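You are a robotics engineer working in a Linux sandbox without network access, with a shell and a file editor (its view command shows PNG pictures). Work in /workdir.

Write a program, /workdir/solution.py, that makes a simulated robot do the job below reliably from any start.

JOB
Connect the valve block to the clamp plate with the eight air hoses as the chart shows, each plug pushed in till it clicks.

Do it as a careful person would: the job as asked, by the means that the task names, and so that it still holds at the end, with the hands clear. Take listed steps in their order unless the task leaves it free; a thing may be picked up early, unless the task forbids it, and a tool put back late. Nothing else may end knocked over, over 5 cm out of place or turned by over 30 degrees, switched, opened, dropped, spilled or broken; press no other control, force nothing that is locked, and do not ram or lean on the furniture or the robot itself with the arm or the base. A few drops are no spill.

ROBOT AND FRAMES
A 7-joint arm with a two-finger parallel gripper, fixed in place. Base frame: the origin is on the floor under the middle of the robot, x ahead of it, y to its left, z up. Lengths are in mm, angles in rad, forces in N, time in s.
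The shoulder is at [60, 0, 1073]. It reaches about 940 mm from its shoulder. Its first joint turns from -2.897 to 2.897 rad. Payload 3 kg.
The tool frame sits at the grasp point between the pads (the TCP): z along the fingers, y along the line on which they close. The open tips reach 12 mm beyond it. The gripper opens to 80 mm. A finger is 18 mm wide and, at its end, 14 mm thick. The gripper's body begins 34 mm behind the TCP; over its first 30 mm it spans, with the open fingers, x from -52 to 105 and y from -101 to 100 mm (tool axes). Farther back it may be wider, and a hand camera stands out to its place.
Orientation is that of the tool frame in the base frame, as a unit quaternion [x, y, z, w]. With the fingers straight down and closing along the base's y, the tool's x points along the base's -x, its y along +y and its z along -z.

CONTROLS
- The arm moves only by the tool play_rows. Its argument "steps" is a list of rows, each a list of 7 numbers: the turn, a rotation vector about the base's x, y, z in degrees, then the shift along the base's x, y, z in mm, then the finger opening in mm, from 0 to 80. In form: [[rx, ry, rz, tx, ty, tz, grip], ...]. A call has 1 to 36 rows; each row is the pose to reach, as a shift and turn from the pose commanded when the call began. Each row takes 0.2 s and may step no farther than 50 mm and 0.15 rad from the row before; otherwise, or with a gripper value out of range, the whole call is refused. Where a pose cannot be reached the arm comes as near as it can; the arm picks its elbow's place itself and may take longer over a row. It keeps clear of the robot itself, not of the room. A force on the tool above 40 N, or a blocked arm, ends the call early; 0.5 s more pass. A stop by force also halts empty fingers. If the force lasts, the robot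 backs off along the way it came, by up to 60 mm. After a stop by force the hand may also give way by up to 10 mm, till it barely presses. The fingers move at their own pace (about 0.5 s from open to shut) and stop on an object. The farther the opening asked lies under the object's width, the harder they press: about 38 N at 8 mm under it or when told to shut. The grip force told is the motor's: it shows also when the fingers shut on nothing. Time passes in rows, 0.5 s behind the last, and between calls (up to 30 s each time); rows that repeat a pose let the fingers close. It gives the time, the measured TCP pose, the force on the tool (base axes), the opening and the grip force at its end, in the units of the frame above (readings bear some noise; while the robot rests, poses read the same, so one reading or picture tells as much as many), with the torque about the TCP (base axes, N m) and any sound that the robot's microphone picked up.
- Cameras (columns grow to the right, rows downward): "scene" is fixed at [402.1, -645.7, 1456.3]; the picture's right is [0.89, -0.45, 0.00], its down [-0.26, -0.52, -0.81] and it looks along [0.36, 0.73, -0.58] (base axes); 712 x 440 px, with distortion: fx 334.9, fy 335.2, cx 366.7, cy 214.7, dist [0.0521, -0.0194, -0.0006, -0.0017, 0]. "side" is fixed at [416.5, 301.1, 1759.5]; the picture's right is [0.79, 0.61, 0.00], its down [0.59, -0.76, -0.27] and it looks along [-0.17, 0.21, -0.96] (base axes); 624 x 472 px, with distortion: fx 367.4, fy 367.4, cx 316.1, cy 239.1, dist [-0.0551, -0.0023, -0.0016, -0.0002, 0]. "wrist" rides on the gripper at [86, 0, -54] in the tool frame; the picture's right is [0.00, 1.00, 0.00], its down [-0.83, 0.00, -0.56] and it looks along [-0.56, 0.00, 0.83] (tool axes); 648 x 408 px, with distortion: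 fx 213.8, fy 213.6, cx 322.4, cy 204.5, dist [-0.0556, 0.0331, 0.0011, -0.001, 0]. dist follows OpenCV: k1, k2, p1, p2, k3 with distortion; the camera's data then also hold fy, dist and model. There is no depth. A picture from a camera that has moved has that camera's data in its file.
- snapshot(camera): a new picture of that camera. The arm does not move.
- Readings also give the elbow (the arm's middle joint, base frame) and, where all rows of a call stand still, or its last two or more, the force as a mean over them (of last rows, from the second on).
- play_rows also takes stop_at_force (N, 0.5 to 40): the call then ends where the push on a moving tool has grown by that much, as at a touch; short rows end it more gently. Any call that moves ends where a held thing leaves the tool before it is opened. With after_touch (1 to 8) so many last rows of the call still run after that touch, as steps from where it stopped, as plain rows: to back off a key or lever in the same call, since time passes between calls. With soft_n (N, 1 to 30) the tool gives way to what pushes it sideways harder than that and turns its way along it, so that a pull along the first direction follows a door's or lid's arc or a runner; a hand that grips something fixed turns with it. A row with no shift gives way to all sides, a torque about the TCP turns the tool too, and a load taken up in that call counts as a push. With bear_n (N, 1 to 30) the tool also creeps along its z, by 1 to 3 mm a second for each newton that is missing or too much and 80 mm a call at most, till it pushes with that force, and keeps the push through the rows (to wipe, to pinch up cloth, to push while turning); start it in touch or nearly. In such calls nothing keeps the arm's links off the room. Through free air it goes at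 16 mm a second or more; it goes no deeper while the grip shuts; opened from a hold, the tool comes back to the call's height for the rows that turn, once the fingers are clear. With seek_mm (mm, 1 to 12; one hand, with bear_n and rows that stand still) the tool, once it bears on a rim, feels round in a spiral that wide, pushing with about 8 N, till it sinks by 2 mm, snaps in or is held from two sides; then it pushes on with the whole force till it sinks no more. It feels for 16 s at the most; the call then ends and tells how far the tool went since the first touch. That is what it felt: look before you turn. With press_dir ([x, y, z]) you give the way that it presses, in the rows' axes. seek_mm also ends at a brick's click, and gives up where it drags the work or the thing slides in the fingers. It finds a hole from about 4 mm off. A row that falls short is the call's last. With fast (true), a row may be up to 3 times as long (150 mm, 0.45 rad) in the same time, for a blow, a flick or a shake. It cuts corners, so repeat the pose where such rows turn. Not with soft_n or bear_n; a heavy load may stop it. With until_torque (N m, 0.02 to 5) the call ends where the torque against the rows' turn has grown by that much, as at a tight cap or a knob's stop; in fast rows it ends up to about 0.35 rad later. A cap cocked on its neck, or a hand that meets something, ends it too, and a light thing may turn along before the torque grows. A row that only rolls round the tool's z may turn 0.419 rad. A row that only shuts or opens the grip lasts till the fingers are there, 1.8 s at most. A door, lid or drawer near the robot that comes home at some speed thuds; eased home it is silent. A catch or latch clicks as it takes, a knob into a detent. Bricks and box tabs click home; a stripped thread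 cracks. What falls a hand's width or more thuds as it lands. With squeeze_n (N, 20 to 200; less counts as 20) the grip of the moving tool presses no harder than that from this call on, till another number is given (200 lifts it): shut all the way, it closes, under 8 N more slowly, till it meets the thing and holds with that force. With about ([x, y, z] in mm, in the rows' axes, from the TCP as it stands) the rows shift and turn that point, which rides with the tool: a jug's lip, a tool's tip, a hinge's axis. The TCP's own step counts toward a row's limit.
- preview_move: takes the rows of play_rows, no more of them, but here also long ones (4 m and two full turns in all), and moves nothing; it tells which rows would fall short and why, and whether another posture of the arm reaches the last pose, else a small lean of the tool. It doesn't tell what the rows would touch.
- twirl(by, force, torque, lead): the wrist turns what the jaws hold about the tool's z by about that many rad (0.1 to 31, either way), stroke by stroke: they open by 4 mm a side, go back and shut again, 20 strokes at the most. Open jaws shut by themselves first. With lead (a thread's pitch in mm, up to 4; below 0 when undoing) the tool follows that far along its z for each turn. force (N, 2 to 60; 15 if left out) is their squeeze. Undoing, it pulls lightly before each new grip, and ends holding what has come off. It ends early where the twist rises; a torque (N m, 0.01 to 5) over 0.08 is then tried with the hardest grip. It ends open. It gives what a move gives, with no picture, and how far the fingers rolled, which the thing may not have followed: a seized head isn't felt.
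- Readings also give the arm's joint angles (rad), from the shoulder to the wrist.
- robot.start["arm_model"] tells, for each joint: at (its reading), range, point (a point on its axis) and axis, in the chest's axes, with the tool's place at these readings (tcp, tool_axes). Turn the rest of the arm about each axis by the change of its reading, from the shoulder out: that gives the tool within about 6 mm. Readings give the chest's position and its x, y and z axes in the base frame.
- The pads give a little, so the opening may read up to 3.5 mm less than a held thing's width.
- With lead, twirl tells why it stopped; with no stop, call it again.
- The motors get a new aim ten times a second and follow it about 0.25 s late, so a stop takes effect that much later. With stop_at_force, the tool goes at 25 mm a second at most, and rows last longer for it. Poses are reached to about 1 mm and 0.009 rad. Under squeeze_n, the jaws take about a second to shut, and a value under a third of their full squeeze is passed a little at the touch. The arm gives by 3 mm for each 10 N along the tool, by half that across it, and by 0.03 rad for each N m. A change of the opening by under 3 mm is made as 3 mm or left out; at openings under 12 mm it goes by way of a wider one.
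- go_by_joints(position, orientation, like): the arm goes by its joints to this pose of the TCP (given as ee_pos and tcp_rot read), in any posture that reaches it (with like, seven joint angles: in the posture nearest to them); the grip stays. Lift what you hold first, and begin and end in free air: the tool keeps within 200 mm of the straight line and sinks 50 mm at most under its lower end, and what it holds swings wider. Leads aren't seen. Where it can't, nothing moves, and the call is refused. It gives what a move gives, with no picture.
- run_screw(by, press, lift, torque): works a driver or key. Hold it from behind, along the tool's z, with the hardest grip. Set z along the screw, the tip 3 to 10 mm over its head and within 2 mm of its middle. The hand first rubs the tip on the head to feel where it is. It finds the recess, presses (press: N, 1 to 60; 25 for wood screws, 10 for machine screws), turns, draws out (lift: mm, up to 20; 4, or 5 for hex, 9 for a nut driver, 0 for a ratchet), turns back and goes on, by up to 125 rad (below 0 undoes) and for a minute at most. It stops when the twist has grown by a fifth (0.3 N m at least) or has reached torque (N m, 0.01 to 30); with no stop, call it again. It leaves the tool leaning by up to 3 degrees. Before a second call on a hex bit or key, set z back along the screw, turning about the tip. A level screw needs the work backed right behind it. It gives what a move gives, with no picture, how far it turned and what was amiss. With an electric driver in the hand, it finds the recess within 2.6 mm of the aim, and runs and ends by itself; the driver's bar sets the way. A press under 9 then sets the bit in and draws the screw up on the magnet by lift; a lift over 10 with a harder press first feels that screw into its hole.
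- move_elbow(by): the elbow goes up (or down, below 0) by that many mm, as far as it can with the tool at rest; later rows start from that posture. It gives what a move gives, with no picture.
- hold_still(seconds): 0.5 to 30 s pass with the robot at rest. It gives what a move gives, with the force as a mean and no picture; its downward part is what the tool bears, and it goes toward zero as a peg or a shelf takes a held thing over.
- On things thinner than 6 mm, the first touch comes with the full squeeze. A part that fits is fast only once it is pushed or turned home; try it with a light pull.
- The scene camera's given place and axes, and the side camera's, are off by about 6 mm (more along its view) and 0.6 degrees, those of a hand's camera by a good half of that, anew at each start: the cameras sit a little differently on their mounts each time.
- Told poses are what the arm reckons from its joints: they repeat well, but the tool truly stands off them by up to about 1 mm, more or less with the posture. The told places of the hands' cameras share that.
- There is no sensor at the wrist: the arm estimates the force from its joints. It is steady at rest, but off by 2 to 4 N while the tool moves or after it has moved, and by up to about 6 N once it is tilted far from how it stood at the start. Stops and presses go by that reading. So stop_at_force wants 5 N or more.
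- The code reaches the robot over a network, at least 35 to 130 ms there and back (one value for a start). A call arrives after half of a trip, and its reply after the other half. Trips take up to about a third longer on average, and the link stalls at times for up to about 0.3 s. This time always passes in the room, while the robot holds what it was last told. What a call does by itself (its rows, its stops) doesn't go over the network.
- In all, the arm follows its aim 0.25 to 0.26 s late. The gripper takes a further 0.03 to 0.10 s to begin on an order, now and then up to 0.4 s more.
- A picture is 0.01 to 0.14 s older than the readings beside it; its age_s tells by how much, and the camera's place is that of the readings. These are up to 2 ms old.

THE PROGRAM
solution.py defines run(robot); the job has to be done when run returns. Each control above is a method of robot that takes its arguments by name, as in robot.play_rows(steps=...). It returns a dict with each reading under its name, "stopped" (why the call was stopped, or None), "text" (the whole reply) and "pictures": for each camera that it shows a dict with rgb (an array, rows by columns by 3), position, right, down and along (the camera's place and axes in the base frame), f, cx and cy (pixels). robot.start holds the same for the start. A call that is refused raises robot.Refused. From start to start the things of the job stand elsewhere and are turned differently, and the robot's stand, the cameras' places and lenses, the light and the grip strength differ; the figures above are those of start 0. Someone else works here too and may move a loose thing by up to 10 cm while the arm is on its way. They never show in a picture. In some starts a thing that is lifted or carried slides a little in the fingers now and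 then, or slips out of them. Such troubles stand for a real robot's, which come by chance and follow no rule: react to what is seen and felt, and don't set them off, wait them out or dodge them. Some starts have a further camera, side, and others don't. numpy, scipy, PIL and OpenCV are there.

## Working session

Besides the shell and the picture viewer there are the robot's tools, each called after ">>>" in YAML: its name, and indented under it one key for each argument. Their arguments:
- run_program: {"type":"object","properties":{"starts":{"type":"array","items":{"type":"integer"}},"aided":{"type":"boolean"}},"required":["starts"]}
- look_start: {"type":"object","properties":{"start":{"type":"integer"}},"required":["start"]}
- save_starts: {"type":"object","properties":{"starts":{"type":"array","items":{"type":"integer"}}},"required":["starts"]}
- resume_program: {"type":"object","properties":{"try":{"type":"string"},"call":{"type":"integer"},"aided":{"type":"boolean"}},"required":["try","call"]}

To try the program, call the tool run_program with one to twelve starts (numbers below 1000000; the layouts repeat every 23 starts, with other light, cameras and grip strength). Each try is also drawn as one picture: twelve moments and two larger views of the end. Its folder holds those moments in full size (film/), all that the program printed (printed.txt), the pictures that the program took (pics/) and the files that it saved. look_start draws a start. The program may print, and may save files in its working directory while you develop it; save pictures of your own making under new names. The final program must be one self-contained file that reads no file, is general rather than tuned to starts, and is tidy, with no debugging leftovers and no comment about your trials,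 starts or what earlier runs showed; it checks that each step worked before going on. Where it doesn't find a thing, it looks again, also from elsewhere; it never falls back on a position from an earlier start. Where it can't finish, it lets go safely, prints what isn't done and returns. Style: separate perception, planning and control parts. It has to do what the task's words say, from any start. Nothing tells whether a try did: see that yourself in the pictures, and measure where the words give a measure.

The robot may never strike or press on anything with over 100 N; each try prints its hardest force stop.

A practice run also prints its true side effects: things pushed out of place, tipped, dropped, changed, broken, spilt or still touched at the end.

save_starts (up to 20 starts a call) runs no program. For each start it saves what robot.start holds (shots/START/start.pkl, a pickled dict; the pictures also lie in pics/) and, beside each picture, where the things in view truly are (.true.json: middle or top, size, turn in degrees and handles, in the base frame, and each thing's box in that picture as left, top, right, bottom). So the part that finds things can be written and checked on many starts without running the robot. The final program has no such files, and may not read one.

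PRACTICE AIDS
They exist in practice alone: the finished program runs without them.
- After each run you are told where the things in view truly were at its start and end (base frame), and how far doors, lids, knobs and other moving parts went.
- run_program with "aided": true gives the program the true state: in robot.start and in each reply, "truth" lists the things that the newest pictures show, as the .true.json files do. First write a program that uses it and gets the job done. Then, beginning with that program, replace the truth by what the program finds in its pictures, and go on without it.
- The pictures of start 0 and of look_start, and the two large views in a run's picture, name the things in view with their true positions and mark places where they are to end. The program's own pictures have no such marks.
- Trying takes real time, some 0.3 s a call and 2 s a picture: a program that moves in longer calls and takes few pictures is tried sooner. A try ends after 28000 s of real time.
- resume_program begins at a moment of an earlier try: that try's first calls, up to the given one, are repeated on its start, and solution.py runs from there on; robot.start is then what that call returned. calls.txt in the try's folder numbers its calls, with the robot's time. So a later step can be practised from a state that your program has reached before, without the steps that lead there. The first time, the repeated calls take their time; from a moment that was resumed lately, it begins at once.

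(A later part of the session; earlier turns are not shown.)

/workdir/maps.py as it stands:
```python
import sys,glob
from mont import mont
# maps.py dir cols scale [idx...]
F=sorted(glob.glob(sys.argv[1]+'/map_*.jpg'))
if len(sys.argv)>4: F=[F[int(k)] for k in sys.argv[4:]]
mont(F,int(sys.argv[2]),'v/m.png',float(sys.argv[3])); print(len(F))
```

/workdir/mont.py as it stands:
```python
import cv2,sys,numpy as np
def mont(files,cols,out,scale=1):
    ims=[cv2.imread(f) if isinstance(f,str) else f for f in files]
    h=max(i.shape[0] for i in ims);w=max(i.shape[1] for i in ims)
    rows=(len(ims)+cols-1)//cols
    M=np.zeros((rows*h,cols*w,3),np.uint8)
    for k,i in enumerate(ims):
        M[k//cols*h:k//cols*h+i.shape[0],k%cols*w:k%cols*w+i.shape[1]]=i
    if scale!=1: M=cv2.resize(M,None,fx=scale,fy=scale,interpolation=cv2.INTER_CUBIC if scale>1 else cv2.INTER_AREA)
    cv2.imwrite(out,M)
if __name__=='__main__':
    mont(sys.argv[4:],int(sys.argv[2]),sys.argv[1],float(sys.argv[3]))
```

>>> run_program:
  starts: [409,432,455,417,419,421,411,400,401,402,403,404]

```text
start 409: the program ran to its end; ended at 1285 s after 582 calls; force stops 0; side effects: none; picture: runs/029_start409/film.png
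truly, at the start (base frame, mm): blue air hose middle [201.0, 412.0, 744.0]; blue hose plug middle [-59.0, 415.0, 747.0], turned -91.0 degrees; blue hose plug middle [461.0, 408.0, 747.0], turned -92.0 degrees; yellow air hose middle [180.0, 456.0, 744.0]; yellow hose plug middle [-80.0, 456.0, 747.0], turned -92.0 degrees; yellow hose plug middle [440.0, 456.0, 747.0], turned -91.0 degrees; blue air hose middle [180.0, 484.0, 744.0]; blue hose plug middle [-80.0, 484.0, 747.0], turned -90.0 degrees; blue hose plug middle [440.0, 484.0, 747.0], turned -91.0 degrees; yellow air hose middle [244.0, 631.0, 744.0]; yellow hose plug middle [-15.0, 641.0, 747.0], turned -109.0 degrees; yellow hose plug middle [504.0, 613.0, 747.0], turned -107.0 degrees; blue air hose middle [180.0, 540.0, 744.0]; blue hose plug middle [-80.0, 540.0, 747.0], turned -90.0 degrees; blue hose plug middle [440.0, 540.0, 747.0], turned -91.0 degrees; yellow air hose middle [245.0, 569.0, 744.0]
truly, at the end (base frame, mm): blue air hose middle [233.0, 554.0, 762.0]; blue hose plug middle [105.0, 680.0, 770.0], turned -1.0 degrees; blue hose plug middle [357.0, 679.0, 770.0], turned -18.0 degrees; yellow air hose middle [264.0, 556.0, 760.0]; yellow hose plug middle [139.0, 680.0, 770.0], turned 21.0 degrees; yellow hose plug middle [391.0, 680.0, 770.0], turned 21.0 degrees; blue air hose middle [95.0, 555.0, 759.0]; blue hose plug middle [-31.0, 680.0, 770.0], turned -63.0 degrees; blue hose plug middle [221.0, 680.0, 770.0], turned 102.0 degrees; yellow air hose middle [264.0, 592.0, 752.0]; yellow hose plug middle [72.0, 680.0, 770.0], turned 7.0 degrees; yellow hose plug middle [458.0, 680.0, 769.0], turned -101.0 degrees; blue air hose middle [231.0, 590.0, 761.0]; blue hose plug middle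 [38.0, 680.0, 770.0], turned 7.0 degrees; blue hose plug middle [424.0, 680.0, 770.0], turned -42.0 degrees; yellow air hose middle [129.0, 555.0, 754.0]
All eight hoses are connected.

start 432: the program ran to its end; ended at 2323 s after 994 calls; force stops 0; side effects: none; picture: runs/029_start432/film.png
truly, at the start (base frame, mm): blue air hose middle [201.0, 412.0, 744.0]; blue hose plug middle [-59.0, 415.0, 747.0], turned -91.0 degrees; blue hose plug middle [461.0, 408.0, 747.0], turned -92.0 degrees; yellow air hose middle [180.0, 456.0, 744.0]; yellow hose plug middle [-80.0, 456.0, 747.0], turned -92.0 degrees; yellow hose plug middle [440.0, 456.0, 747.0], turned -91.0 degrees; blue air hose middle [180.0, 484.0, 744.0]; blue hose plug middle [-80.0, 484.0, 747.0], turned -90.0 degrees; blue hose plug middle [440.0, 484.0, 747.0], turned -91.0 degrees; yellow air hose middle [244.0, 631.0, 744.0]; yellow hose plug middle [-15.0, 641.0, 747.0], turned -109.0 degrees; yellow hose plug middle [504.0, 613.0, 747.0], turned -107.0 degrees; blue air hose middle [180.0, 540.0, 744.0]; blue hose plug middle [-80.0, 540.0, 747.0], turned -90.0 degrees; blue hose plug middle [440.0, 540.0, 747.0], turned -91.0 degrees; yellow air hose middle [245.0, 569.0, 744.0]
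truly, at the end (base frame, mm): blue air hose middle [230.0, 555.0, 760.0]; blue hose plug middle [105.0, 680.0, 770.0], turned -94.0 degrees; blue hose plug middle [357.0, 680.0, 770.0], turned -171.0 degrees; yellow air hose middle [252.0, 563.0, 758.0]; yellow hose plug middle [139.0, 679.0, 770.0], turned -179.0 degrees; yellow hose plug middle [391.0, 680.0, 770.0], turned -144.0 degrees; blue air hose middle [94.0, 555.0, 757.0]; blue hose plug middle [-31.0, 680.0, 770.0], turned 12.0 degrees; blue hose plug middle [221.0, 680.0, 770.0], turned -4.0 degrees; yellow air hose middle [128.0, 589.0, 754.0]; yellow hose plug middle [-64.0, 680.0, 769.0], turned 60.0 degrees; yellow hose plug middle [322.0, 679.0, 770.0], turned -30.0 degrees; blue air hose middle [231.0, 593.0, 756.0]; blue hose plug middle [38.0, 680.0, 770.0], turned 15.0 degrees; blue hose plug middle [424.0, 680.0, 770.0], turned -101.0 degrees; yellow air hose middle [126.0, 557.0, 756.0]
All eight hoses are connected.

start 455: the program ran to its end; ended at 1172 s after 527 calls; force stops 0; side effects: none; picture: runs/029_start455/film.png
truly, at the start (base frame, mm): blue air hose middle [201.0, 412.0, 744.0]; blue hose plug middle [-59.0, 415.0, 747.0], turned -91.0 degrees; blue hose plug middle [461.0, 408.0, 747.0], turned -92.0 degrees; yellow air hose middle [180.0, 456.0, 744.0]; yellow hose plug middle [-80.0, 456.0, 747.0], turned -92.0 degrees; yellow hose plug middle [440.0, 456.0, 747.0], turned -91.0 degrees; blue air hose middle [180.0, 484.0, 744.0]; blue hose plug middle [-80.0, 484.0, 747.0], turned -90.0 degrees; blue hose plug middle [440.0, 484.0, 747.0], turned -91.0 degrees; yellow air hose middle [244.0, 631.0, 744.0]; yellow hose plug middle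 [-16.0, 641.0, 747.0], turned -108.0 degrees; yellow hose plug middle [503.0, 614.0, 747.0], turned -107.0 degrees; blue air hose middle [180.0, 540.0, 744.0]; blue hose plug middle [-80.0, 540.0, 747.0], turned -90.0 degrees; blue hose plug middle [440.0, 540.0, 747.0], turned -91.0 degrees; yellow air hose middle [245.0, 569.0, 744.0]
truly, at the end (base frame, mm): blue air hose middle [233.0, 555.0, 759.0]; blue hose plug middle [105.0, 680.0, 770.0], turned -3.0 degrees; blue hose plug middle [357.0, 679.0, 770.0], turned -77.0 degrees; yellow air hose middle [265.0, 556.0, 757.0]; yellow hose plug middle [139.0, 680.0, 770.0], turned 4.0 degrees; yellow hose plug middle [391.0, 680.0, 770.0], turned 142.0 degrees; blue air hose middle [94.0, 556.0, 758.0]; blue hose plug middle [-31.0, 680.0, 770.0], turned 64.0 degrees; blue hose plug middle [221.0, 680.0, 770.0], turned -14.0 degrees; yellow air hose middle [265.0, 592.0, 752.0]; yellow hose plug middle [71.0, 680.0, 770.0], turned 33.0 degrees; yellow hose plug middle [458.0, 679.0, 769.0], turned -90.0 degrees; blue air hose middle [229.0, 590.0, 757.0]; blue hose plug middle [37.0, 680.0, 770.0], turned 2.0 degrees; blue hose plug middle [424.0, 680.0, 770.0], turned -87.0 degrees; yellow air hose middle [129.0, 556.0, 755.0]
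All eight hoses are connected.

start 417: the program ran to its end; ended at 1198 s after 539 calls; force stops 0; side effects: none; picture: runs/029_start417/film.png
truly, at the start (base frame, mm): blue air hose middle [430.0, 104.0, 744.0]; blue hose plug middle [246.0, 288.0, 747.0], turned -135.0 degrees; blue hose plug middle [614.0, -79.0, 747.0], turned -136.0 degrees; yellow air hose middle [450.0, 124.0, 744.0]; yellow hose plug middle [266.0, 308.0, 747.0], turned -137.0 degrees; yellow hose plug middle [634.0, -60.0, 747.0], turned -137.0 degrees; blue air hose middle [553.0, 71.0, 744.0]; blue hose plug middle [360.0, 244.0, 747.0], turned 41.0 degrees; blue hose plug middle [766.0, -76.0, 747.0], turned -122.0 degrees; yellow air hose middle [484.0, 160.0, 745.0]; yellow hose plug middle [305.0, 349.0, 747.0], turned 44.0 degrees; yellow hose plug middle [656.0, -34.0, 748.0], turned -132.0 degrees; blue air hose middle [509.0, 184.0, 744.0]; blue hose plug middle [325.0, 368.0, 747.0], turned -140.0 degrees; blue hose plug middle [693.0, 0.0, 747.0], turned -154.0 degrees; yellow air hose middle [717.0, 177.0, 768.0]
truly, at the end (base frame, mm): blue air hose middle [557.0, 157.0, 759.0]; blue hose plug middle [555.0, 336.0, 770.0], turned -47.0 degrees; blue hose plug middle [733.0, 158.0, 770.0], turned -101.0 degrees; yellow air hose middle [579.0, 136.0, 757.0]; yellow hose plug middle [579.0, 312.0, 770.0], turned 60.0 degrees; yellow hose plug middle [757.0, 133.0, 770.0], turned 165.0 degrees; blue air hose middle [466.0, 249.0, 757.0]; blue hose plug middle [459.0, 432.0, 770.0], turned -38.0 degrees; blue hose plug middle [637.0, 253.0, 770.0], turned -66.0 degrees; yellow air hose middle [478.0, 239.0, 759.0]; yellow hose plug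 middle [483.0, 408.0, 770.0], turned 135.0 degrees; yellow hose plug middle [661.0, 230.0, 770.0], turned 135.0 degrees; blue air hose middle [581.0, 183.0, 757.0]; blue hose plug middle [507.0, 383.0, 770.0], turned -39.0 degrees; blue hose plug middle [781.0, 110.0, 770.0], turned -57.0 degrees; yellow air hose middle [510.0, 257.0, 755.0]
All eight hoses are connected.

start 419: the program ran to its end; ended at 1249 s after 573 calls; force stops 1, the hardest at 40 N; side effects: none; picture: runs/029_start419/film.png
truly, at the start (base frame, mm): blue air hose middle [326.0, -311.0, 746.0]; blue hose plug middle [396.0, -65.0, 748.0], turned 166.0 degrees; blue hose plug middle [318.0, -568.0, 747.0], turned 5.0 degrees; yellow air hose middle [343.0, -208.0, 744.0]; yellow hose plug middle [310.0, 49.0, 747.0], turned 173.0 degrees; yellow hose plug middle [341.0, -467.0, 747.0], turned 145.0 degrees; blue air hose middle [387.0, -292.0, 744.0]; blue hose plug middle [380.0, -32.0, 747.0], turned 79.0 degrees; blue hose plug middle [393.0, -552.0, 747.0], turned 144.0 degrees; yellow air hose middle [411.0, -230.0, 744.0]; yellow hose plug middle [412.0, 30.0, 747.0], turned 164.0 degrees; yellow hose plug middle [412.0, -490.0, 747.0], turned 163.0 degrees; blue air hose middle [498.0, -337.0, 747.0]; blue hose plug middle [425.0, -88.0, 747.0], turned -161.0 degrees; blue hose plug middle [543.0, -591.0, 747.0], turned 4.0 degrees; yellow air hose middle [463.0, -208.0, 744.0]
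truly, at the end (base frame, mm): blue air hose middle [456.0, -294.0, 760.0]; blue hose plug middle [580.0, -155.0, 770.0], turned -90.0 degrees; blue hose plug middle [580.0, -407.0, 769.0], turned -92.0 degrees; yellow air hose middle [455.0, -312.0, 759.0]; yellow hose plug middle [580.0, -189.0, 769.0], turned 97.0 degrees; yellow hose plug middle [580.0, -441.0, 770.0], turned -77.0 degrees; blue air hose middle [488.0, -170.0, 765.0]; blue hose plug middle [580.0, -19.0, 770.0], turned -76.0 degrees; blue hose plug middle [580.0, -271.0, 770.0], turned -95.0 degrees; yellow air hose middle [456.0, -179.0, 755.0]; yellow hose plug middle [580.0, -53.0, 770.0], turned -4.0 degrees; yellow hose plug middle [580.0, -305.0, 770.0], turned -89.0 degrees; blue air hose middle [490.0, -146.0, 758.0]; blue hose plug middle [580.0, 48.0, 770.0], turned 92.0 degrees; blue hose plug middle [580.0, -338.0, 770.0], turned 88.0 degrees; yellow air hose middle [490.0, -315.0, 758.0]
All eight hoses are connected.

start 421: the program ran to its end; ended at 1037 s after 472 calls; force stops 0; side effects: none; picture: runs/029_start421/film.png
truly, at the start (base frame, mm): blue air hose middle [453.0, 131.0, 744.0]; blue hose plug middle [269.0, 315.0, 747.0], turned -145.0 degrees; blue hose plug middle [635.0, -54.0, 747.0], turned 131.0 degrees; yellow air hose middle [485.0, 160.0, 744.0]; yellow hose plug middle [301.0, 344.0, 747.0], turned -137.0 degrees; yellow hose plug middle [669.0, -24.0, 747.0], turned -137.0 degrees; blue air hose middle [561.0, 149.0, 746.0]; blue hose plug middle [359.0, 312.0, 747.0], turned 51.0 degrees; blue hose plug middle [773.0, -1.0, 747.0], turned -120.0 degrees; yellow air hose middle [528.0, 201.0, 744.0]; yellow hose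 plug middle [342.0, 380.0, 747.0], turned -139.0 degrees; yellow hose plug middle [688.0, -4.0, 747.0], turned -155.0 degrees; blue air hose middle [521.0, 210.0, 748.0]; blue hose plug middle [355.0, 398.0, 747.0], turned 51.0 degrees; blue hose plug middle [583.0, -27.0, 748.0], turned 179.0 degrees; yellow air hose middle [679.0, 265.0, 746.0]
truly, at the end (base frame, mm): blue air hose middle [592.0, 193.0, 759.0]; blue hose plug middle [590.0, 371.0, 770.0], turned -5.0 degrees; blue hose plug middle [769.0, 193.0, 770.0], turned 153.0 degrees; yellow air hose middle [615.0, 171.0, 758.0]; yellow hose plug middle [614.0, 347.0, 770.0], turned -42.0 degrees; yellow hose plug middle [793.0, 169.0, 770.0], turned -41.0 degrees; blue air hose middle [498.0, 288.0, 757.0]; blue hose plug middle [494.0, 467.0, 770.0], turned -85.0 degrees; blue hose plug middle [672.0, 288.0, 770.0], turned -48.0 degrees; yellow air hose middle [514.0, 272.0, 755.0]; yellow hose plug middle [518.0, 442.0, 770.0], turned 117.0 degrees; yellow hose plug middle [696.0, 265.0, 770.0], turned -37.0 degrees; blue air hose middle [614.0, 216.0, 757.0]; blue hose plug middle [543.0, 418.0, 770.0], turned -43.0 degrees; blue hose plug middle [815.0, 145.0, 770.0], turned -47.0 degrees; yellow air hose middle [641.0, 195.0, 753.0]
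All eight hoses are connected.

start 411: the program ran to its end; ended at 876 s after 445 calls; force stops 0; side effects: none; picture: runs/029_start411/film.png
truly, at the start (base frame, mm): blue air hose middle [280.0, 378.0, 744.0]; blue hose plug middle [20.0, 378.0, 747.0], turned -90.0 degrees; blue hose plug middle [540.0, 378.0, 747.0], turned -91.0 degrees; yellow air hose middle [348.0, 402.0, 744.0]; yellow hose plug middle [88.0, 399.0, 747.0], turned -92.0 degrees; yellow hose plug middle [608.0, 405.0, 747.0], turned -91.0 degrees; blue air hose middle [268.0, 430.0, 744.0]; blue hose plug middle [8.0, 433.0, 747.0], turned -91.0 degrees; blue hose plug middle [528.0, 429.0, 747.0], turned -92.0 degrees; yellow air hose middle [280.0, 462.0, 744.0]; yellow hose plug middle [20.0, 462.0, 747.0], turned -92.0 degrees; yellow hose plug middle [540.0, 462.0, 747.0], turned -91.0 degrees; blue air hose middle [280.0, 490.0, 744.0]; blue hose plug middle [20.0, 490.0, 747.0], turned -90.0 degrees; blue hose plug middle [540.0, 490.0, 747.0], turned -91.0 degrees; yellow air hose middle [280.0, 518.0, 744.0]
truly, at the end (base frame, mm): blue air hose middle [332.0, 505.0, 758.0]; blue hose plug middle [205.0, 630.0, 770.0], turned 18.0 degrees; blue hose plug middle [457.0, 630.0, 770.0], turned -27.0 degrees; yellow air hose middle [365.0, 505.0, 756.0]; yellow hose plug middle [239.0, 629.0, 770.0], turned 5.0 degrees; yellow hose plug middle [491.0, 630.0, 770.0], turned -13.0 degrees; blue air hose middle [194.0, 505.0, 757.0]; blue hose plug middle [69.0, 630.0, 770.0], turned 3.0 degrees; blue hose plug middle [321.0, 629.0, 770.0], turned -1.0 degrees; yellow air hose middle [227.0, 506.0, 754.0]; yellow hose plug middle [103.0, 630.0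, 770.0], turned 15.0 degrees; yellow hose plug middle [355.0, 630.0, 770.0], turned 0.0 degrees; blue air hose middle [331.0, 539.0, 756.0]; blue hose plug middle [138.0, 629.0, 770.0], turned 17.0 degrees; blue hose plug middle [524.0, 629.0, 769.0], turned -97.0 degrees; yellow air hose middle [364.0, 541.0, 754.0]
All eight hoses are connected.

start 400: the program ran to its end; ended at 850 s after 408 calls; force stops 0; side effects: none; picture: runs/029_start400/film.png
truly, at the start (base frame, mm): blue air hose middle [484.0, 100.0, 744.0]; blue hose plug middle [298.0, 282.0, 747.0], turned -135.0 degrees; blue hose plug middle [670.0, -82.0, 747.0], turned -136.0 degrees; yellow air hose middle [485.0, 160.0, 744.0]; yellow hose plug middle [301.0, 344.0, 747.0], turned -137.0 degrees; yellow hose plug middle [669.0, -24.0, 747.0], turned -136.0 degrees; blue air hose middle [546.0, 133.0, 744.0]; blue hose plug middle [357.0, 312.0, 747.0], turned -133.0 degrees; blue hose plug middle [734.0, -45.0, 747.0], turned -134.0 degrees; yellow air hose middle [507.0, 205.0, 744.0]; yellow hose plug middle [321.0, 387.0, 747.0], turned -137.0 degrees; yellow hose plug middle [692.0, 23.0, 747.0], turned -137.0 degrees; blue air hose middle [635.0, 201.0, 747.0]; blue hose plug middle [407.0, 324.0, 747.0], turned 62.0 degrees; blue hose plug middle [852.0, 58.0, 748.0], turned -126.0 degrees; yellow air hose middle [559.0, 235.0, 744.0]
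truly, at the end (base frame, mm): blue air hose middle [592.0, 193.0, 760.0]; blue hose plug middle [590.0, 371.0, 770.0], turned -50.0 degrees; blue hose plug middle [769.0, 193.0, 770.0], turned -62.0 degrees; yellow air hose middle [614.0, 171.0, 759.0]; yellow hose plug middle [614.0, 347.0, 770.0], turned -48.0 degrees; yellow hose plug middle [792.0, 169.0, 770.0], turned -107.0 degrees; blue air hose middle [495.0, 290.0, 758.0]; blue hose plug middle [494.0, 467.0, 770.0], turned -10.0 degrees; blue hose plug middle [672.0, 289.0, 770.0], turned -41.0 degrees; yellow air hose middle [520.0, 265.0, 755.0]; yellow hose plug middle [518.0, 443.0, 770.0], turned -39.0 degrees; yellow hose plug middle [696.0, 265.0, 770.0], turned -51.0 degrees; blue air hose middle [618.0, 219.0, 756.0]; blue hose plug middle [543.0, 419.0, 770.0], turned 137.0 degrees; blue hose plug middle [816.0, 145.0, 770.0], turned 133.0 degrees; yellow air hose middle [639.0, 195.0, 759.0]
All eight hoses are connected.

start 401: the program ran to its end; ended at 2294 s after 810 calls; force stops 0; side effects: none; picture: runs/029_start401/film.png
truly, at the start (base frame, mm): blue air hose middle [271.0, 417.0, 744.0]; blue hose plug middle [12.0, 408.0, 747.0], turned -93.0 degrees; blue hose plug middle [531.0, 427.0, 747.0], turned -96.0 degrees; yellow air hose middle [368.0, 461.0, 748.0]; yellow hose plug middle [112.0, 421.0, 748.0], turned -84.0 degrees; yellow hose plug middle [619.0, 528.0, 747.0], turned 106.0 degrees; blue air hose middle [240.0, 461.0, 744.0]; blue hose plug middle [-17.0, 491.0, 747.0], turned -101.0 degrees; blue hose plug middle [498.0, 463.0, 747.0], turned -80.0 degrees; yellow air hose middle [328.0, 505.0, 744.0]; yellow hose plug middle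 [70.0, 520.0, 747.0], turned -91.0 degrees; yellow hose plug middle [587.0, 478.0, 747.0], turned -96.0 degrees; blue air hose middle [254.0, 553.0, 746.0]; blue hose plug middle [-2.0, 544.0, 747.0], turned -92.0 degrees; blue hose plug middle [491.0, 637.0, 748.0], turned 125.0 degrees; yellow air hose middle [280.0, 569.0, 744.0]
truly, at the end (base frame, mm): blue air hose middle [339.0, 558.0, 758.0]; blue hose plug middle [205.0, 679.0, 770.0], turned -14.0 degrees; blue hose plug middle [457.0, 679.0, 770.0], turned -142.0 degrees; yellow air hose middle [373.0, 557.0, 753.0]; yellow hose plug middle [239.0, 679.0, 770.0], turned 4.0 degrees; yellow hose plug middle [491.0, 680.0, 770.0], turned -87.0 degrees; blue air hose middle [195.0, 556.0, 757.0]; blue hose plug middle [69.0, 680.0, 770.0], turned 41.0 degrees; blue hose plug middle [321.0, 680.0, 770.0], turned -88.0 degrees; yellow air hose middle [227.0, 555.0, 755.0]; yellow hose plug middle [103.0, 679.0, 770.0], turned 17.0 degrees; yellow hose plug middle [355.0, 680.0, 770.0], turned -1.0 degrees; blue air hose middle [309.0, 603.0, 754.0]; blue hose plug middle [136.0, 680.0, 770.0], turned -1.0 degrees; blue hose plug middle [557.0, 630.0, 748.0], turned -88.0 degrees; yellow air hose middle [360.0, 591.0, 754.0]
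Not connected: valve 3 blue to clamp D blue.

start 402: the program ran to its end; ended at 958 s after 457 calls; force stops 0; side effects: none; picture: runs/029_start402/film.png
truly, at the start (base frame, mm): blue air hose middle [410.0, 245.0, 744.0]; blue hose plug middle [221.0, 424.0, 747.0], turned -134.0 degrees; blue hose plug middle [599.0, 66.0, 747.0], turned -135.0 degrees; yellow air hose middle [480.0, 217.0, 744.0]; yellow hose plug middle [300.0, 405.0, 747.0], turned -139.0 degrees; yellow hose plug middle [660.0, 29.0, 747.0], turned -138.0 degrees; blue air hose middle [454.0, 282.0, 744.0]; blue hose plug middle [270.0, 466.0, 747.0], turned -135.0 degrees; blue hose plug middle [638.0, 99.0, 747.0], turned -136.0 degrees; yellow air hose middle [489.0, 305.0, 744.0]; yellow hose plug middle [306.0, 489.0, 747.0], turned -137.0 degrees; yellow hose plug middle [673.0, 121.0, 747.0], turned -136.0 degrees; blue air hose middle [509.0, 325.0, 744.0]; blue hose plug middle [325.0, 509.0, 747.0], turned -135.0 degrees; blue hose plug middle [693.0, 141.0, 747.0], turned -136.0 degrees; yellow air hose middle [592.0, 308.0, 744.0]
truly, at the end (base frame, mm): blue air hose middle [557.0, 298.0, 759.0]; blue hose plug middle [555.0, 476.0, 770.0], turned -38.0 degrees; blue hose plug middle [733.0, 299.0, 770.0], turned -90.0 degrees; yellow air hose middle [580.0, 276.0, 757.0]; yellow hose plug middle [579.0, 453.0, 770.0], turned -47.0 degrees; yellow hose plug middle [757.0, 275.0, 770.0], turned 131.0 degrees; blue air hose middle [459.0, 396.0, 757.0]; blue hose plug middle [459.0, 573.0, 770.0], turned -33.0 degrees; blue hose plug middle [636.0, 394.0, 770.0], turned -52.0 degrees; yellow air hose middle [484.0, 372.0, 754.0];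 yellow hose plug middle [483.0, 549.0, 770.0], turned 64.0 degrees; yellow hose plug middle [661.0, 371.0, 769.0], turned -66.0 degrees; blue air hose middle [580.0, 324.0, 758.0]; blue hose plug middle [507.0, 525.0, 770.0], turned -33.0 degrees; blue hose plug middle [781.0, 251.0, 770.0], turned -75.0 degrees; yellow air hose middle [606.0, 301.0, 756.0]
All eight hoses are connected.

start 403: the program ran to its end; ended at 1376 s after 620 calls; force stops 0; side effects: none; picture: runs/029_start403/film.png
truly, at the start (base frame, mm): blue air hose middle [540.0, 119.0, 744.0]; blue hose plug middle [340.0, 283.0, 747.0], turned -130.0 degrees; blue hose plug middle [726.0, -63.0, 747.0], turned -148.0 degrees; yellow air hose middle [492.0, 199.0, 744.0]; yellow hose plug middle [298.0, 373.0, 747.0], turned -149.0 degrees; yellow hose plug middle [685.0, 26.0, 747.0], turned -140.0 degrees; blue air hose middle [540.0, 215.0, 744.0]; blue hose plug middle [356.0, 399.0, 747.0], turned -135.0 degrees; blue hose plug middle [724.0, 31.0, 747.0], turned -136.0 degrees; yellow air hose middle [560.0, 235.0, 744.0]; yellow hose plug middle [376.0, 419.0, 747.0], turned -137.0 degrees; yellow hose plug middle [744.0, 51.0, 747.0], turned -136.0 degrees; blue air hose middle [580.0, 254.0, 744.0]; blue hose plug middle [396.0, 438.0, 747.0], turned -135.0 degrees; blue hose plug middle [764.0, 71.0, 747.0], turned -136.0 degrees; yellow air hose middle [676.0, 256.0, 744.0]
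truly, at the end (base frame, mm): blue air hose middle [625.0, 230.0, 759.0]; blue hose plug middle [625.0, 406.0, 770.0], turned -54.0 degrees; blue hose plug middle [804.0, 228.0, 770.0], turned -64.0 degrees; yellow air hose middle [651.0, 205.0, 756.0]; yellow hose plug middle [649.0, 382.0, 770.0], turned -41.0 degrees; yellow hose plug middle [828.0, 204.0, 769.0], turned -138.0 degrees; blue air hose middle [531.0, 326.0, 756.0]; blue hose plug middle [529.0, 502.0, 770.0], turned 133.0 degrees; blue hose plug middle [708.0, 325.0, 770.0], turned 136.0 degrees; yellow air hose middle [554.0, 302.0, 757.0]; yellow hose plug middle [554.0, 479.0, 770.0], turned -39.0 degrees; yellow hose plug middle [732.0, 300.0, 770.0], turned -51.0 degrees; blue air hose middle [650.0, 253.0, 757.0]; blue hose plug middle [578.0, 454.0, 770.0], turned -42.0 degrees; blue hose plug middle [851.0, 180.0, 770.0], turned -139.0 degrees; yellow air hose middle [675.0, 230.0, 753.0]
All eight hoses are connected.

start 404: the program ran to its end; ended at 1000 s after 478 calls; force stops 0; side effects: none; picture: runs/029_start404/film.png
truly, at the start (base frame, mm): blue air hose middle [371.0, 82.0, 744.0]; blue hose plug middle [187.0, 266.0, 747.0], turned -135.0 degrees; blue hose plug middle [555.0, -102.0, 747.0], turned -136.0 degrees; yellow air hose middle [414.0, 89.0, 744.0]; yellow hose plug middle [230.0, 273.0, 747.0], turned -137.0 degrees; yellow hose plug middle [598.0, -95.0, 747.0], turned -136.0 degrees; blue air hose middle [434.0, 109.0, 744.0]; blue hose plug middle [250.0, 293.0, 747.0], turned -135.0 degrees; blue hose plug middle [618.0, -75.0, 747.0], turned -136.0 degrees; yellow air hose middle [454.0, 129.0, 744.0]; yellow hose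 plug middle [270.0, 313.0, 747.0], turned -137.0 degrees; yellow hose plug middle [638.0, -55.0, 747.0], turned -136.0 degrees; blue air hose middle [474.0, 148.0, 744.0]; blue hose plug middle [290.0, 332.0, 747.0], turned -135.0 degrees; blue hose plug middle [658.0, -35.0, 747.0], turned -136.0 degrees; yellow air hose middle [617.0, 185.0, 744.0]
truly, at the end (base frame, mm): blue air hose middle [522.0, 122.0, 760.0]; blue hose plug middle [520.0, 301.0, 770.0], turned -46.0 degrees; blue hose plug middle [698.0, 122.0, 770.0], turned -119.0 degrees; yellow air hose middle [545.0, 99.0, 757.0]; yellow hose plug middle [543.0, 276.0, 770.0], turned -45.0 degrees; yellow hose plug middle [722.0, 98.0, 770.0], turned -51.0 degrees; blue air hose middle [424.0, 220.0, 758.0]; blue hose plug middle [424.0, 397.0, 770.0], turned -41.0 degrees; blue hose plug middle [602.0, 219.0, 770.0], turned -47.0 degrees; yellow air hose middle [449.0, 196.0, 755.0]; yellow hose plug middle [448.0, 372.0, 770.0], turned 0.0 degrees; yellow hose plug middle [626.0, 194.0, 770.0], turned -42.0 degrees; blue air hose middle [546.0, 148.0, 759.0]; blue hose plug middle [472.0, 348.0, 770.0], turned -41.0 degrees; blue hose plug middle [746.0, 74.0, 770.0], turned -95.0 degrees; yellow air hose middle [571.0, 124.0, 754.0]
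All eight hoses are connected.
```

```bash
cd /workdir; python3 sm.py runs/029_start401 runs/029_start432; grep -h "^TRUTH" runs/029_*/log.txt; grep -l "thud" runs/029_*/log.txt; grep -n "40 N\|force on" runs/029_start419/log.txt | cut -c1-250 | head
```

```text
== runs/029_start401
20/p10 n0 y(98,-68,184).79>01 g17,38 s0 {seek} OK6
43/p14 n1 y(450,-48,24).88>13 g38,30 rake
54/p17 n1 y(454,-64,17).82>13 g38,14 s0 {seek} OK6
77/p21 n2 b(24,-96,181).89>00 g12,35 s0 {seek} OK6
100/p25 n3 b(443,-104,4).85>12 g2,5 s0[33. 13.] OK5
125/p29 n4 y(533,-123,-1).83>17 g38,38 s0 SLIP
137/p32 n4 y(20,-125,182).80>05 g30,26 s0 {seek} OK7
161/p36 n5 y(574,-120,15).93>17 g38,38 s0 {seek} OK6
184/p40 n6 b(504,-28,20).94>16 z7.5p2.8 g38,38 rake
195/p43 n6 b(15,-158,193).95>04 g36,38 s0 {seek} OK5
217/p47 n7 b(544,-40,10).89>16 z7.5p5.3 g38,14 X rake
232/p52 n7 stray b(136,-18,90).00>16 haul s-152 {off 1.0} MISS
247/p56 n7 stray b(136,-18,90).00>16
253/p59 n7 stray y(74,-175,182).94>03 g27,38 s0 {seek} OK5
279/p65 n8 stray b(136,-18,90).00>16
285/p68 n8 stray y(509,-213,1).68>11 g2,2 X shift s-158 {off -0.5}
306/p74 n8 stray y(500,-215,-1).81>11 z9.6p-3.2 g2,6 shift s-26 {off -2.0}
326/p80 n8 stray y(484,-186,11).81>11 g2,38 s0[-16. -16.] {seek} OK6
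355/p86 n9 stray b(136,-18,90).00>16
361/p89 n9 stray b(136,-18,90).00>16 haul s-152 {off 3.5} MISS
376/p93 n9 stray b(136,-18,90).00>16
382/p96 n9 stray y(628,-152,8).93>15 g38,38 s0 {seek} OK6
409/p102 n10 stray y(96,-235,203).93>07 z8.3p-2.1 g34,2 s0[16. 16.] {seek} OK6
439/p108 n11 stray b(136,-18,90).00>16
445/p111 n11 stray b(136,-18,90).00>16
451/p114 n11 stray b(-12,-202,171).94>02 g38,38 s0 {seek} OK7
479/p120 n12 stray b(461,-246,-5).95>10 g38,10 s0[8. 8.] {seek} OK6
508/p126 n13 stray b(136,-18,90).00>16
514/p129 n13 stray b(136,-18,90).00>16
520/p132 n13 stray b(525,-265,1).95>14 g38,38 s0 {seek} OK6
547/p138 n14 stray b(70,-277,192).95>06 g38,38 s0 {seek} OK5
573/p144 n15 stray b(136,-18,90).00>16 haul s-350 {off 0.0}
591/p148 n15 stray b(136,-18,90).00>16 haul s-212 {off 1.5} MISS
605/p152 n15 stray b(136,-18,90).00>16
611/p155 n15 stray b(136,-18,90).00>16 haul s-218 {off 2.0} MISS
625/p159 n15 stray b(136,-18,90).00>16 haul s-320 {off -0.5}
643/p163 n15 stray b(136,-18,90).00>16 haul s-218 {off 1.5} MISS
657/p167 n15 stray b(136,-18,90).00>16 haul s-218 {off 1.5} MISS
671/p171 n15 stray b(136,-18,90).00>16 haul s-218 {off 1.5} MISS
685/p175 n15 stray b(136,-18,90).00>16 haul s-218 {off 0.5} MISS
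699/p179 n15 stray b(136,-18,90).00>16 haul s-218 {off 0.5}
717/p183 n15 stray b(136,-18,90).00>16
723/p186 n15 stray b(136,-18,90).00>16
729/p189 n15 stray b(136,-18,90).00>16 haul s-212 {off 0.5} MISS {joints 0.84 0.468 > 1.241 -0.012 }
744/p193 n15 stray b(136,-18,90).00>16
750/p196 n15 stray b(136,-18,90).00>16
756/p199 n15 stray b(136,-18,90).00>16
762/p202 n15 stray b(136,-18,90).00>16
768/p205 n15 stray b(136,-18,90).00>16 haul s-212 {off 1.0} MISS
782/p209 n15 stray b(136,-18,90).00>16
788/p212 n15 stray b(136,-18,90).00>16
794/p215 n15 stray b(136,-18,90).00>16 haul s-212 {off 0.0} MISS
809/p219 n15
TRUTH links 15 24 24 27 11 21 17 26 open [((0, 4), (1, 6))]
== runs/029_start432
20/p10 n0 b(-22,-25,179).95>00 g32,38 rake
31/p13 n0 b(-22,-71,191).86>00 g2,38 shift s16
45/p16 n0 b(-43,-71,189).96>00 g38,38 s0 {seek} OK5
67/p20 n1 b(414,-15,26).93>12 g38,31 rake
78/p23 n1 b(415,-42,24).94>12 g38,26 rake
89/p26 n1 b(419,-51,21).93>12 g38,14 shift s-32 {off 0.5}
107/p30 n1 b(333,-48,44).95>12 z8.p-2.1 g38,38 s0 {seek} OK5
133/p36 n2 y(95,-65,173).80>01 g14,38 s0 {seek} OK6
160/p42 n3 y(477,-90,4).78>13 g4,12 s0[26. 6.] {seek} OK5
184/p46 n4 y(511,-50,17).91>17 z7.5p2.1 g38,38 rake
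195/p49 n4 y(517,-70,7).77>17 g38,27 s0 {seek} OK5
221/p55 n5 y(112,-130,161).62>05 UNSEEN
232/p60 n5 stray y(558,-18,90).00>05 haul s-224 {off 1.0}
249/p64 n5 stray b(530,-153,-1).94>16 g19,38 s0 {seek} OK8
278/p70 n6 stray b(112,-168,172).95>04 g29,8 s-4 MISS {joints 0.958 0.483 > 1.332 0.058 }
293/p75 n6 stray y(558,-18,90).00>05
299/p78 n6 stray b(111,-168,172).95>04 g29,7 s-7 MISS
313/p83 n6 doubt0.01 b(111,-169,172).95>04 g28,9 shift s-26 {off 0.5}
334/p89 n6 stray y(558,-18,90).00>05
340/p92 n6 stray b(121,-101,157).91>04 z10.7p-9.9 g32,38 s-4 MISS
354/p97 n6 stray y(96,-143,176).81>03 g38,6 s0[12. 12.] MISS
365/p100 n6 doubt0.01 y(96,-153,180).76>03 g38,4 nudge
376/p103 n6 y(97,-174,188).85>03 g22,23 s0 {seek} OK7
404/p109 n7 stray y(516,-142,12).80>11 g6,38 s0[-12. -12.] {seek} OK7
434/p115 n8 b(121,-99,160).88>04 z10.8p-11.3 g22,38 s-7 MISS
445/p118 n8 y(130,-138,188).60>05 z9.4p0.0 g2,2 X shift s0 MISS
456/p121 n8 b(129,-94,154).85>04 z10.5p-11.3 g26,38 shift s0 MISS
470/p126 n8 y(132,-136,192).60>05 z8.2p0.0 g2,2 X haul s-278 {off -0.5}
493/p132 n8 b(131,-97,153).91>04 z10.8p-10.5 g24,38 shift s-26 {off 0.5} {joints 0.951 0.492 > 1.332 0.056 }
512/p136 n8 y(129,-137,191).71>05 z9.7p-1.9 g2,2 X shift s0 MISS
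522/p139 n8 b(141,-72,150).95>04 z8.9p-4.3 g36,38 s-4 {seek} OK6
545/p143 n9 y(128,-135,189).79>05 z9.6p-2.2 g2,2 X haul s-272 {off 0.5} MISS
562/p147 n9 y(129,-135,190).73>05 z10.1p0.0 g2,2 X shift s0 MISS
573/p150 n9 y(129,-135,190).70>05 z9.6p0.0 g2,2 X haul s-272 {off 0.5} MISS
590/p154 n9 b(25,-208,180).95>02 g12,38 s0 {seek} OK6
613/p158 n10 b(466,-202,5).95>10 g38,21 s0 {seek} OK6
636/p162 n11 y(130,-136,190).70>05 z9.8p0.0 g2,2 X shift s0 MISS
647/p165 n11 y(131,-132,187).72>05 z10.1p0.0 g2,2 X haul s-230 {off 0.5}
666/p169 n11 y(123,-135,190).78>05 z9.6p0.0 g2,2 X haul s-194 {off 1.0}
685/p173 n11 y(533,-235,-1).81>15 g38,36 s0 {seek} OK8
710/p177 n12 y(96,-250,185).89>07 g17,38 s0 {seek} OK6
733/p181 n13 y(123,-135,188).73>05 z9.6p-1.1 g2,2 X shift s0 MISS
743/p184 n13 y(123,-136,190).80>05 z9.7p-1.8 g2,2 X haul s-344 {off 0.5}
763/p188 n13 y(123,-135,189).78>05 z10.3p-2.0 g2,2 X shift s0 MISS
773/p191 n13 b(554,-283,-1).95>14 g38,38 s0 {seek} OK6
796/p195 n14 b(72,-274,192).96>06 g38,38 s0 OK4
817/p199 n15 y(124,-134,188).75>05 z10.1p-1.6 g2,2 X haul s-308 {off -1.0}
836/p203 n15 y(123,-136,190).72>05 g2,2 X shift s0 MISS
846/p206 n15 y(124,-135,190).72>05 z9.9p-1.4 g2,2 X shift s0 MISS
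856/p209 n15 y(123,-135,190).75>05 z9.9p0.0 g2,2 X shift s0 MISS
866/p212 n15 y(123,-136,190).73>05 z10.p-2.1 g2,2 X shift s0 MISS {joints 0.951 0.483 > 1.33 0.054 }
877/p215 n15 y(123,-135,189).68>05 z9.4p-0.8 g2,2 X shift s0 MISS
887/p218 n15 y(123,-135,190).73>05 z9.7p-2.5 g2,2 X haul s-308 {off 0.5}
906/p222 n15 y(123,-135,190).73>05 z9.6p-1.4 g2,2 X shift s0 MISS
916/p225 n15 y(123,-135,190).68>05 z9.5p0.0 g2,2 X shift s0 MISS
926/p228 n15 y(123,-135,190).74>05 z9.3p-1.1 g2,2 X shift s0 MISS
936/p231 n15 y(123,-135,189).69>05 g2,2 X haul s-302 {off -1.0}
955/p235 n15 y(123,-135,189).67>05 z9.7p0.0 g2,2 X s-7[-30. -10.] {seek} OK9
993/p243 n16
TRUTH links 17 23 22 30 10 19 15 26 open []
TRUTH links 20 30 37 31 14 22 19 27 open []
TRUTH links 15 24 24 27 11 21 17 26 open [((0, 4), (1, 6))]
TRUTH links 25 30 30 36 18 26 22 30 open []
TRUTH links 16 27 22 33 13 18 17 26 open []
TRUTH links 77 26 24 35 12 22 17 27 open []
TRUTH links 82 25 22 39 15 25 18 27 open []
TRUTH links 86 30 28 35 16 24 22 30 open []
TRUTH links 18 26 25 65 17 20 19 26 open []
TRUTH links 21 30 33 31 113 23 20 30 open []
TRUTH links 18 26 22 30 16 20 16 26 open []
TRUTH links 17 23 22 30 10 19 15 26 open []
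TRUTH links 16 20 20 26 9 18 14 23 open []
42:    #32 51s n6 ([ 33.3 -28.5  36.4] y90.0 p-0.6 r0.0) F [-0. -2.  0.] o 13.7 36.3 {'stop_at_force': 7.0} STOP stopped in row 6: the force on the tool changed by as much as was asked; the commanded pose now lies on the ro 
70:    #50 93s n9 ([460.4 -12.7  21.2] y89.8 p11.9 r0.1) F [-1.  1. -0.] o 0.0 0.1 {'stop_at_force': 8.0} STOP stopped in row 9: the force on the tool passed its limit at 40 N (the readings are from after the stop); the c {'stops so far': '1, the har
71:    #51 95s n7 ([460.2 -46.7  20.9] y89.8 p12.1 r0.1) F [-1.  2. -0.] o 0.0 0.1 {'stop_at_force': 15.0}  {'stops so far': '1, the hardest at 40 N'}
72:    #52 97s n6 ([461.  -29.7  63.9] y89.8 p11.9 r0.1) F [-0.  2. -2.] o 0.0 0.0   {'stops so far': '1, the hardest at 40 N'}
73:    #53 98s n4 ([461.4 -32.4  95.3] y89.8 p12.1 r0.1) F [-0.  1. -1.] o 0.0 0.1   {'stops so far': '1, the hardest at 40 N'}
75:    #54 100s n8 ([ 280.6 -113.   245.9] y90.0 p-14.8 r-0.1) F [-0.  0. -1.] o 79.9 0.0   {'stops so far': '1, the hardest at 40 N'}
81:    #56 113s n14 ([513.8 -55.3  95.3] y6.6 p-15.1 r0.2) F [-1.  1. -1.] o 50.0 0.0   {'stops so far': '1, the hardest at 40 N'}
83:    #58 115s n4 ([468.4 -60.9  76. ] y5.8 p0.1 r0.2) F [ 0.  1. -1.] o 50.0 0.0   {'stops so far': '1, the hardest at 40 N'}
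89:    #60 117s n4 ([469.3 -62.5  39.5] y5.8 p0.1 r2.9) F [-1. -0. -1.] o 16.9 0.1   {'stops so far': '1, the hardest at 40 N'}
90:    #61 119s n5 ([469.2 -61.2  22.8] y5.8 p0.1 r2.9) F [-1.  0.  1.] o 16.9 0.0 {'stop_at_force': 8.0}  {'stops so far': '1, the hardest at 40 N'}
```

```bash
cd /workdir; python3 maps.py runs/029_start401 2 0.9 0 7 8 9 10 11 30 -1; sed -n '/SURVEY call 184/,/SURVEY call 232/p' runs/029_start401/log.txt | cut -c1-200 | grep -v " pic " | tail -22
```

```text
8
  < insert True 
    #214 467s n2 ([135.7 -19.   34.9] y90.2 p0.3 r-0.2) F [ 0. -2.  0.] o 20.8 0.1   
    #215 468s n5 ([135.3 -19.3  95. ] y90.2 p0.4 r-0.2) F [-0. -2.  1.] o 20.8 0.1   
  < plug_in True 
    #216 470s n8 ([ 279.8 -112.6  245.4] y90.2 p-14.7 r-0.0) F [-0. -1.  1.] o 79.9 0.0   
   Hose[<b [543.8 -39.6   7.5] y10 p0.0 m0.89> port (0, 4)  doubt 0.00]
TASK [<b [543.8 -39.6   7.5] y10 p0.0 m0.89>, [1, 6]]
  > examine [<b [543.8 -39.6   7.5] y10 p0.0 m0.89>, _]
    #218 484s n21 ([ 563.8 -100.8  123.2] y-34.7 p5.0 r0.0) F [-0. -3. -0.] o 50.2 0.0   
    #220 485s n3 ([ 563.9 -151.1  122.2] y-34.7 p5.0 r0.0) F [-1. -2.  1.] o 50.2 0.1   
  < examine [<b [543.  -40.8   7.5] y9 p5.3 m0.89>, _] 
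  gaps [37.5 13.5] [37.5 37.5] crossed True
  > stroke [([529.3 -24.3  14.6] y90.0 p12.0 r0.0), ([529.3 -50.5  14.6] y90.0 p12.0 r0.0)]
    #222 491s n21 ([529.2 -30.7  54.6] y90.0 p12.0 r-0.2) F [-1. -3.  1.] o 0.0 29.3   
    #223 494s n9 ([529.  -23.9  14.3] y90.0 p12.0 r-0.2) F [-1. -3.  2.] o 0.0 29.0 {'stop_at_force': 8.0}  
    #224 495s n6 ([529.2 -49.9  14.8] y90.0 p12.0 r-0.2) F [1. 0. 1.] o 0.0 29.3 {'stop_at_force': 15.0}  
    #225 497s n5 ([529.6 -37.   56.9] y90.0 p12.0 r-0.2) F [-0. -2.  0.] o 0.0 29.0   
    #226 498s n4 ([529.3 -48.5  94.7] y90.0 p12.0 r-0.2) F [-1. -1.  1.] o 0.0 29.2   
  < stroke None 
    #227 501s n9 ([ 280.  -112.7  245.7] y89.9 p-15.1 r-0.2) F [-0. -3.  0.] o 79.9 0.1   
    #229 511s n7 ([  69.7 -109.2  186.5] y90.2 p-14.1 r-0.1) F [-1. -3.  1.] o 79.9 0.1   
    #231 516s n12 ([ 490.2 -109.4  186.3] y90.0 p-14.0 r0.0) F [-1. -2.  1.] o 79.9 0.1   
```

View /workdir/v/m.png

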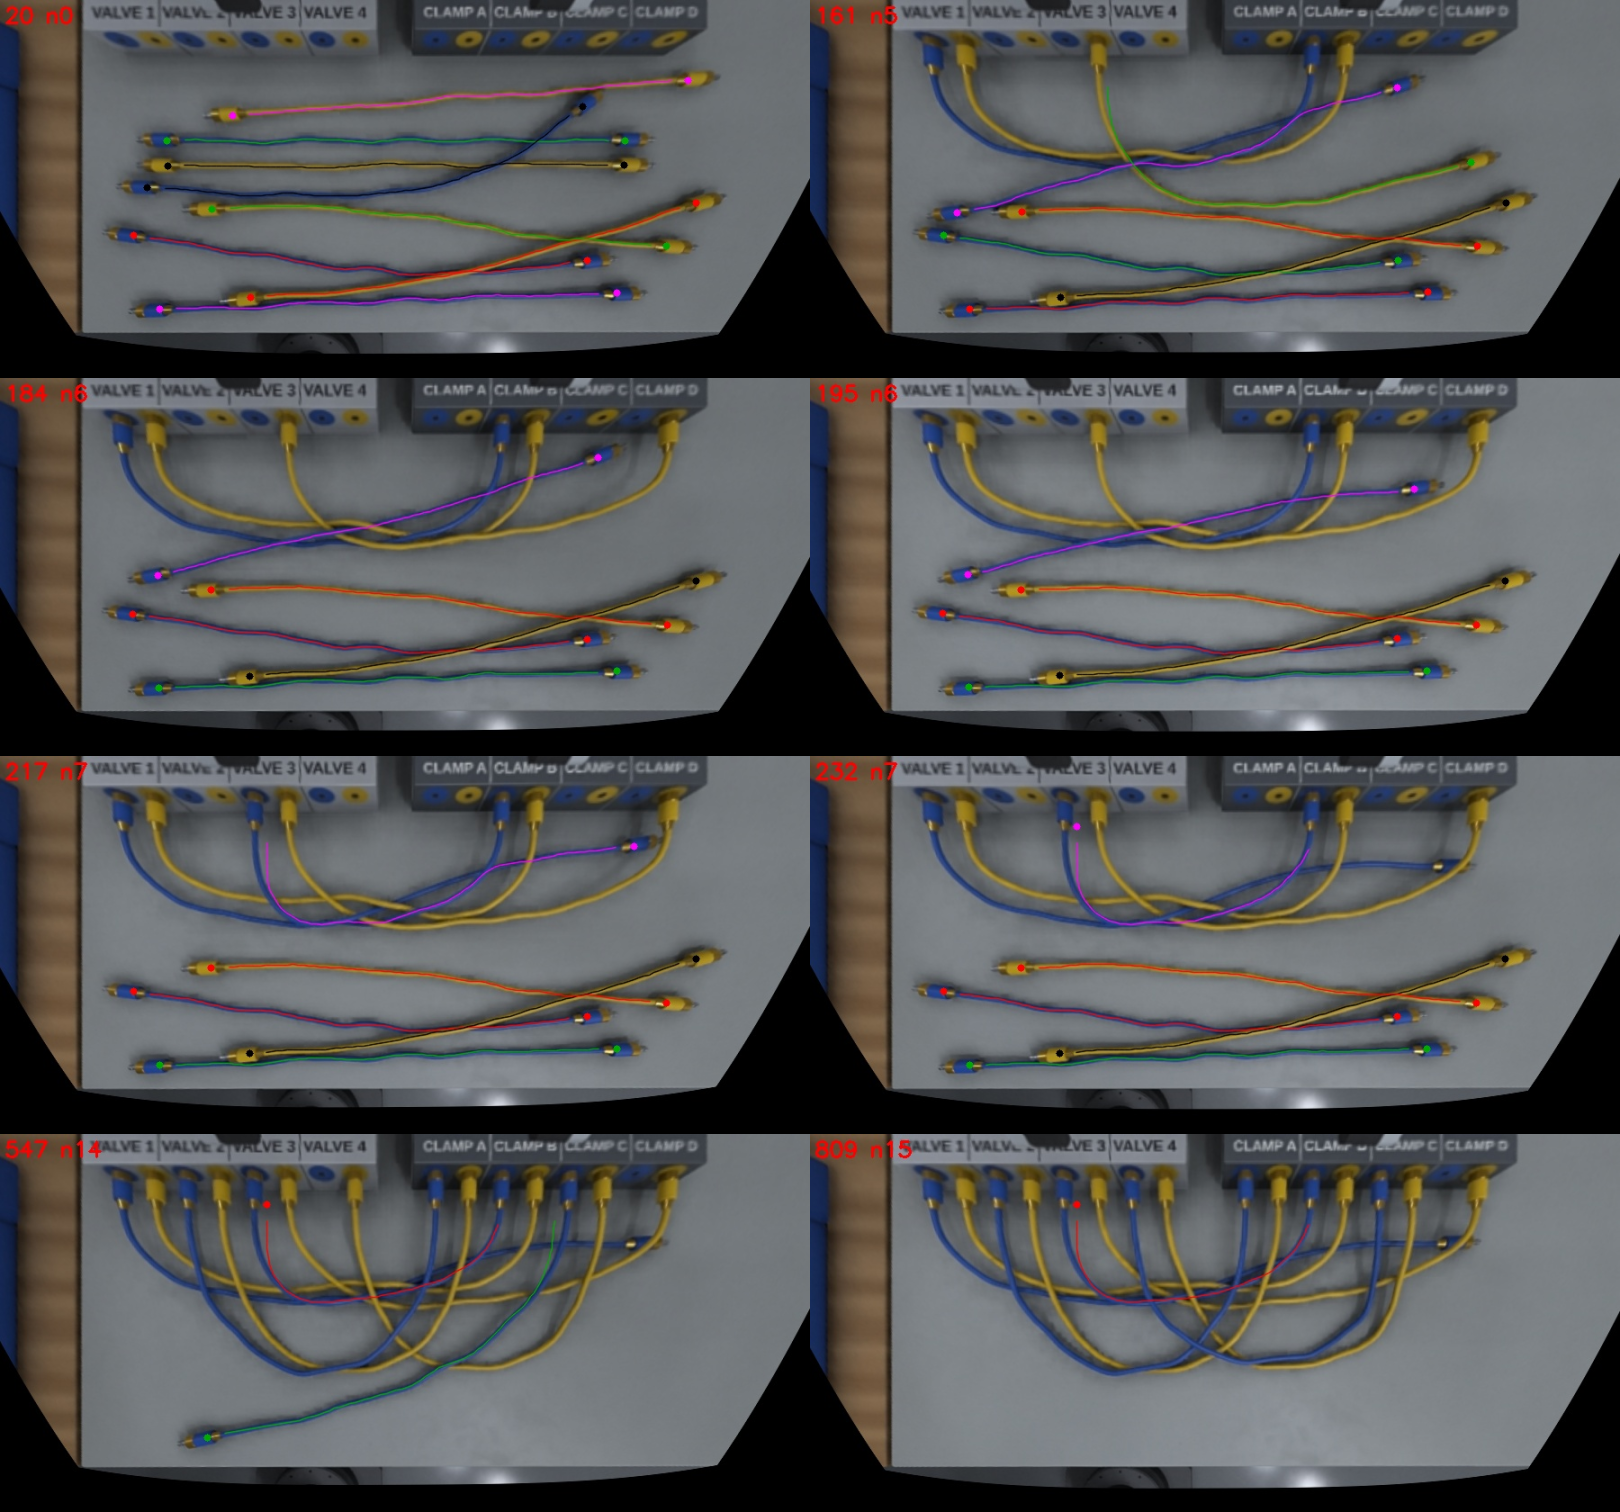

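```bash
cd /workdir; python3 maps.py runs/029_start432 2 0.9 10 11 12 13 27 35 45 52
```

```text
8
```

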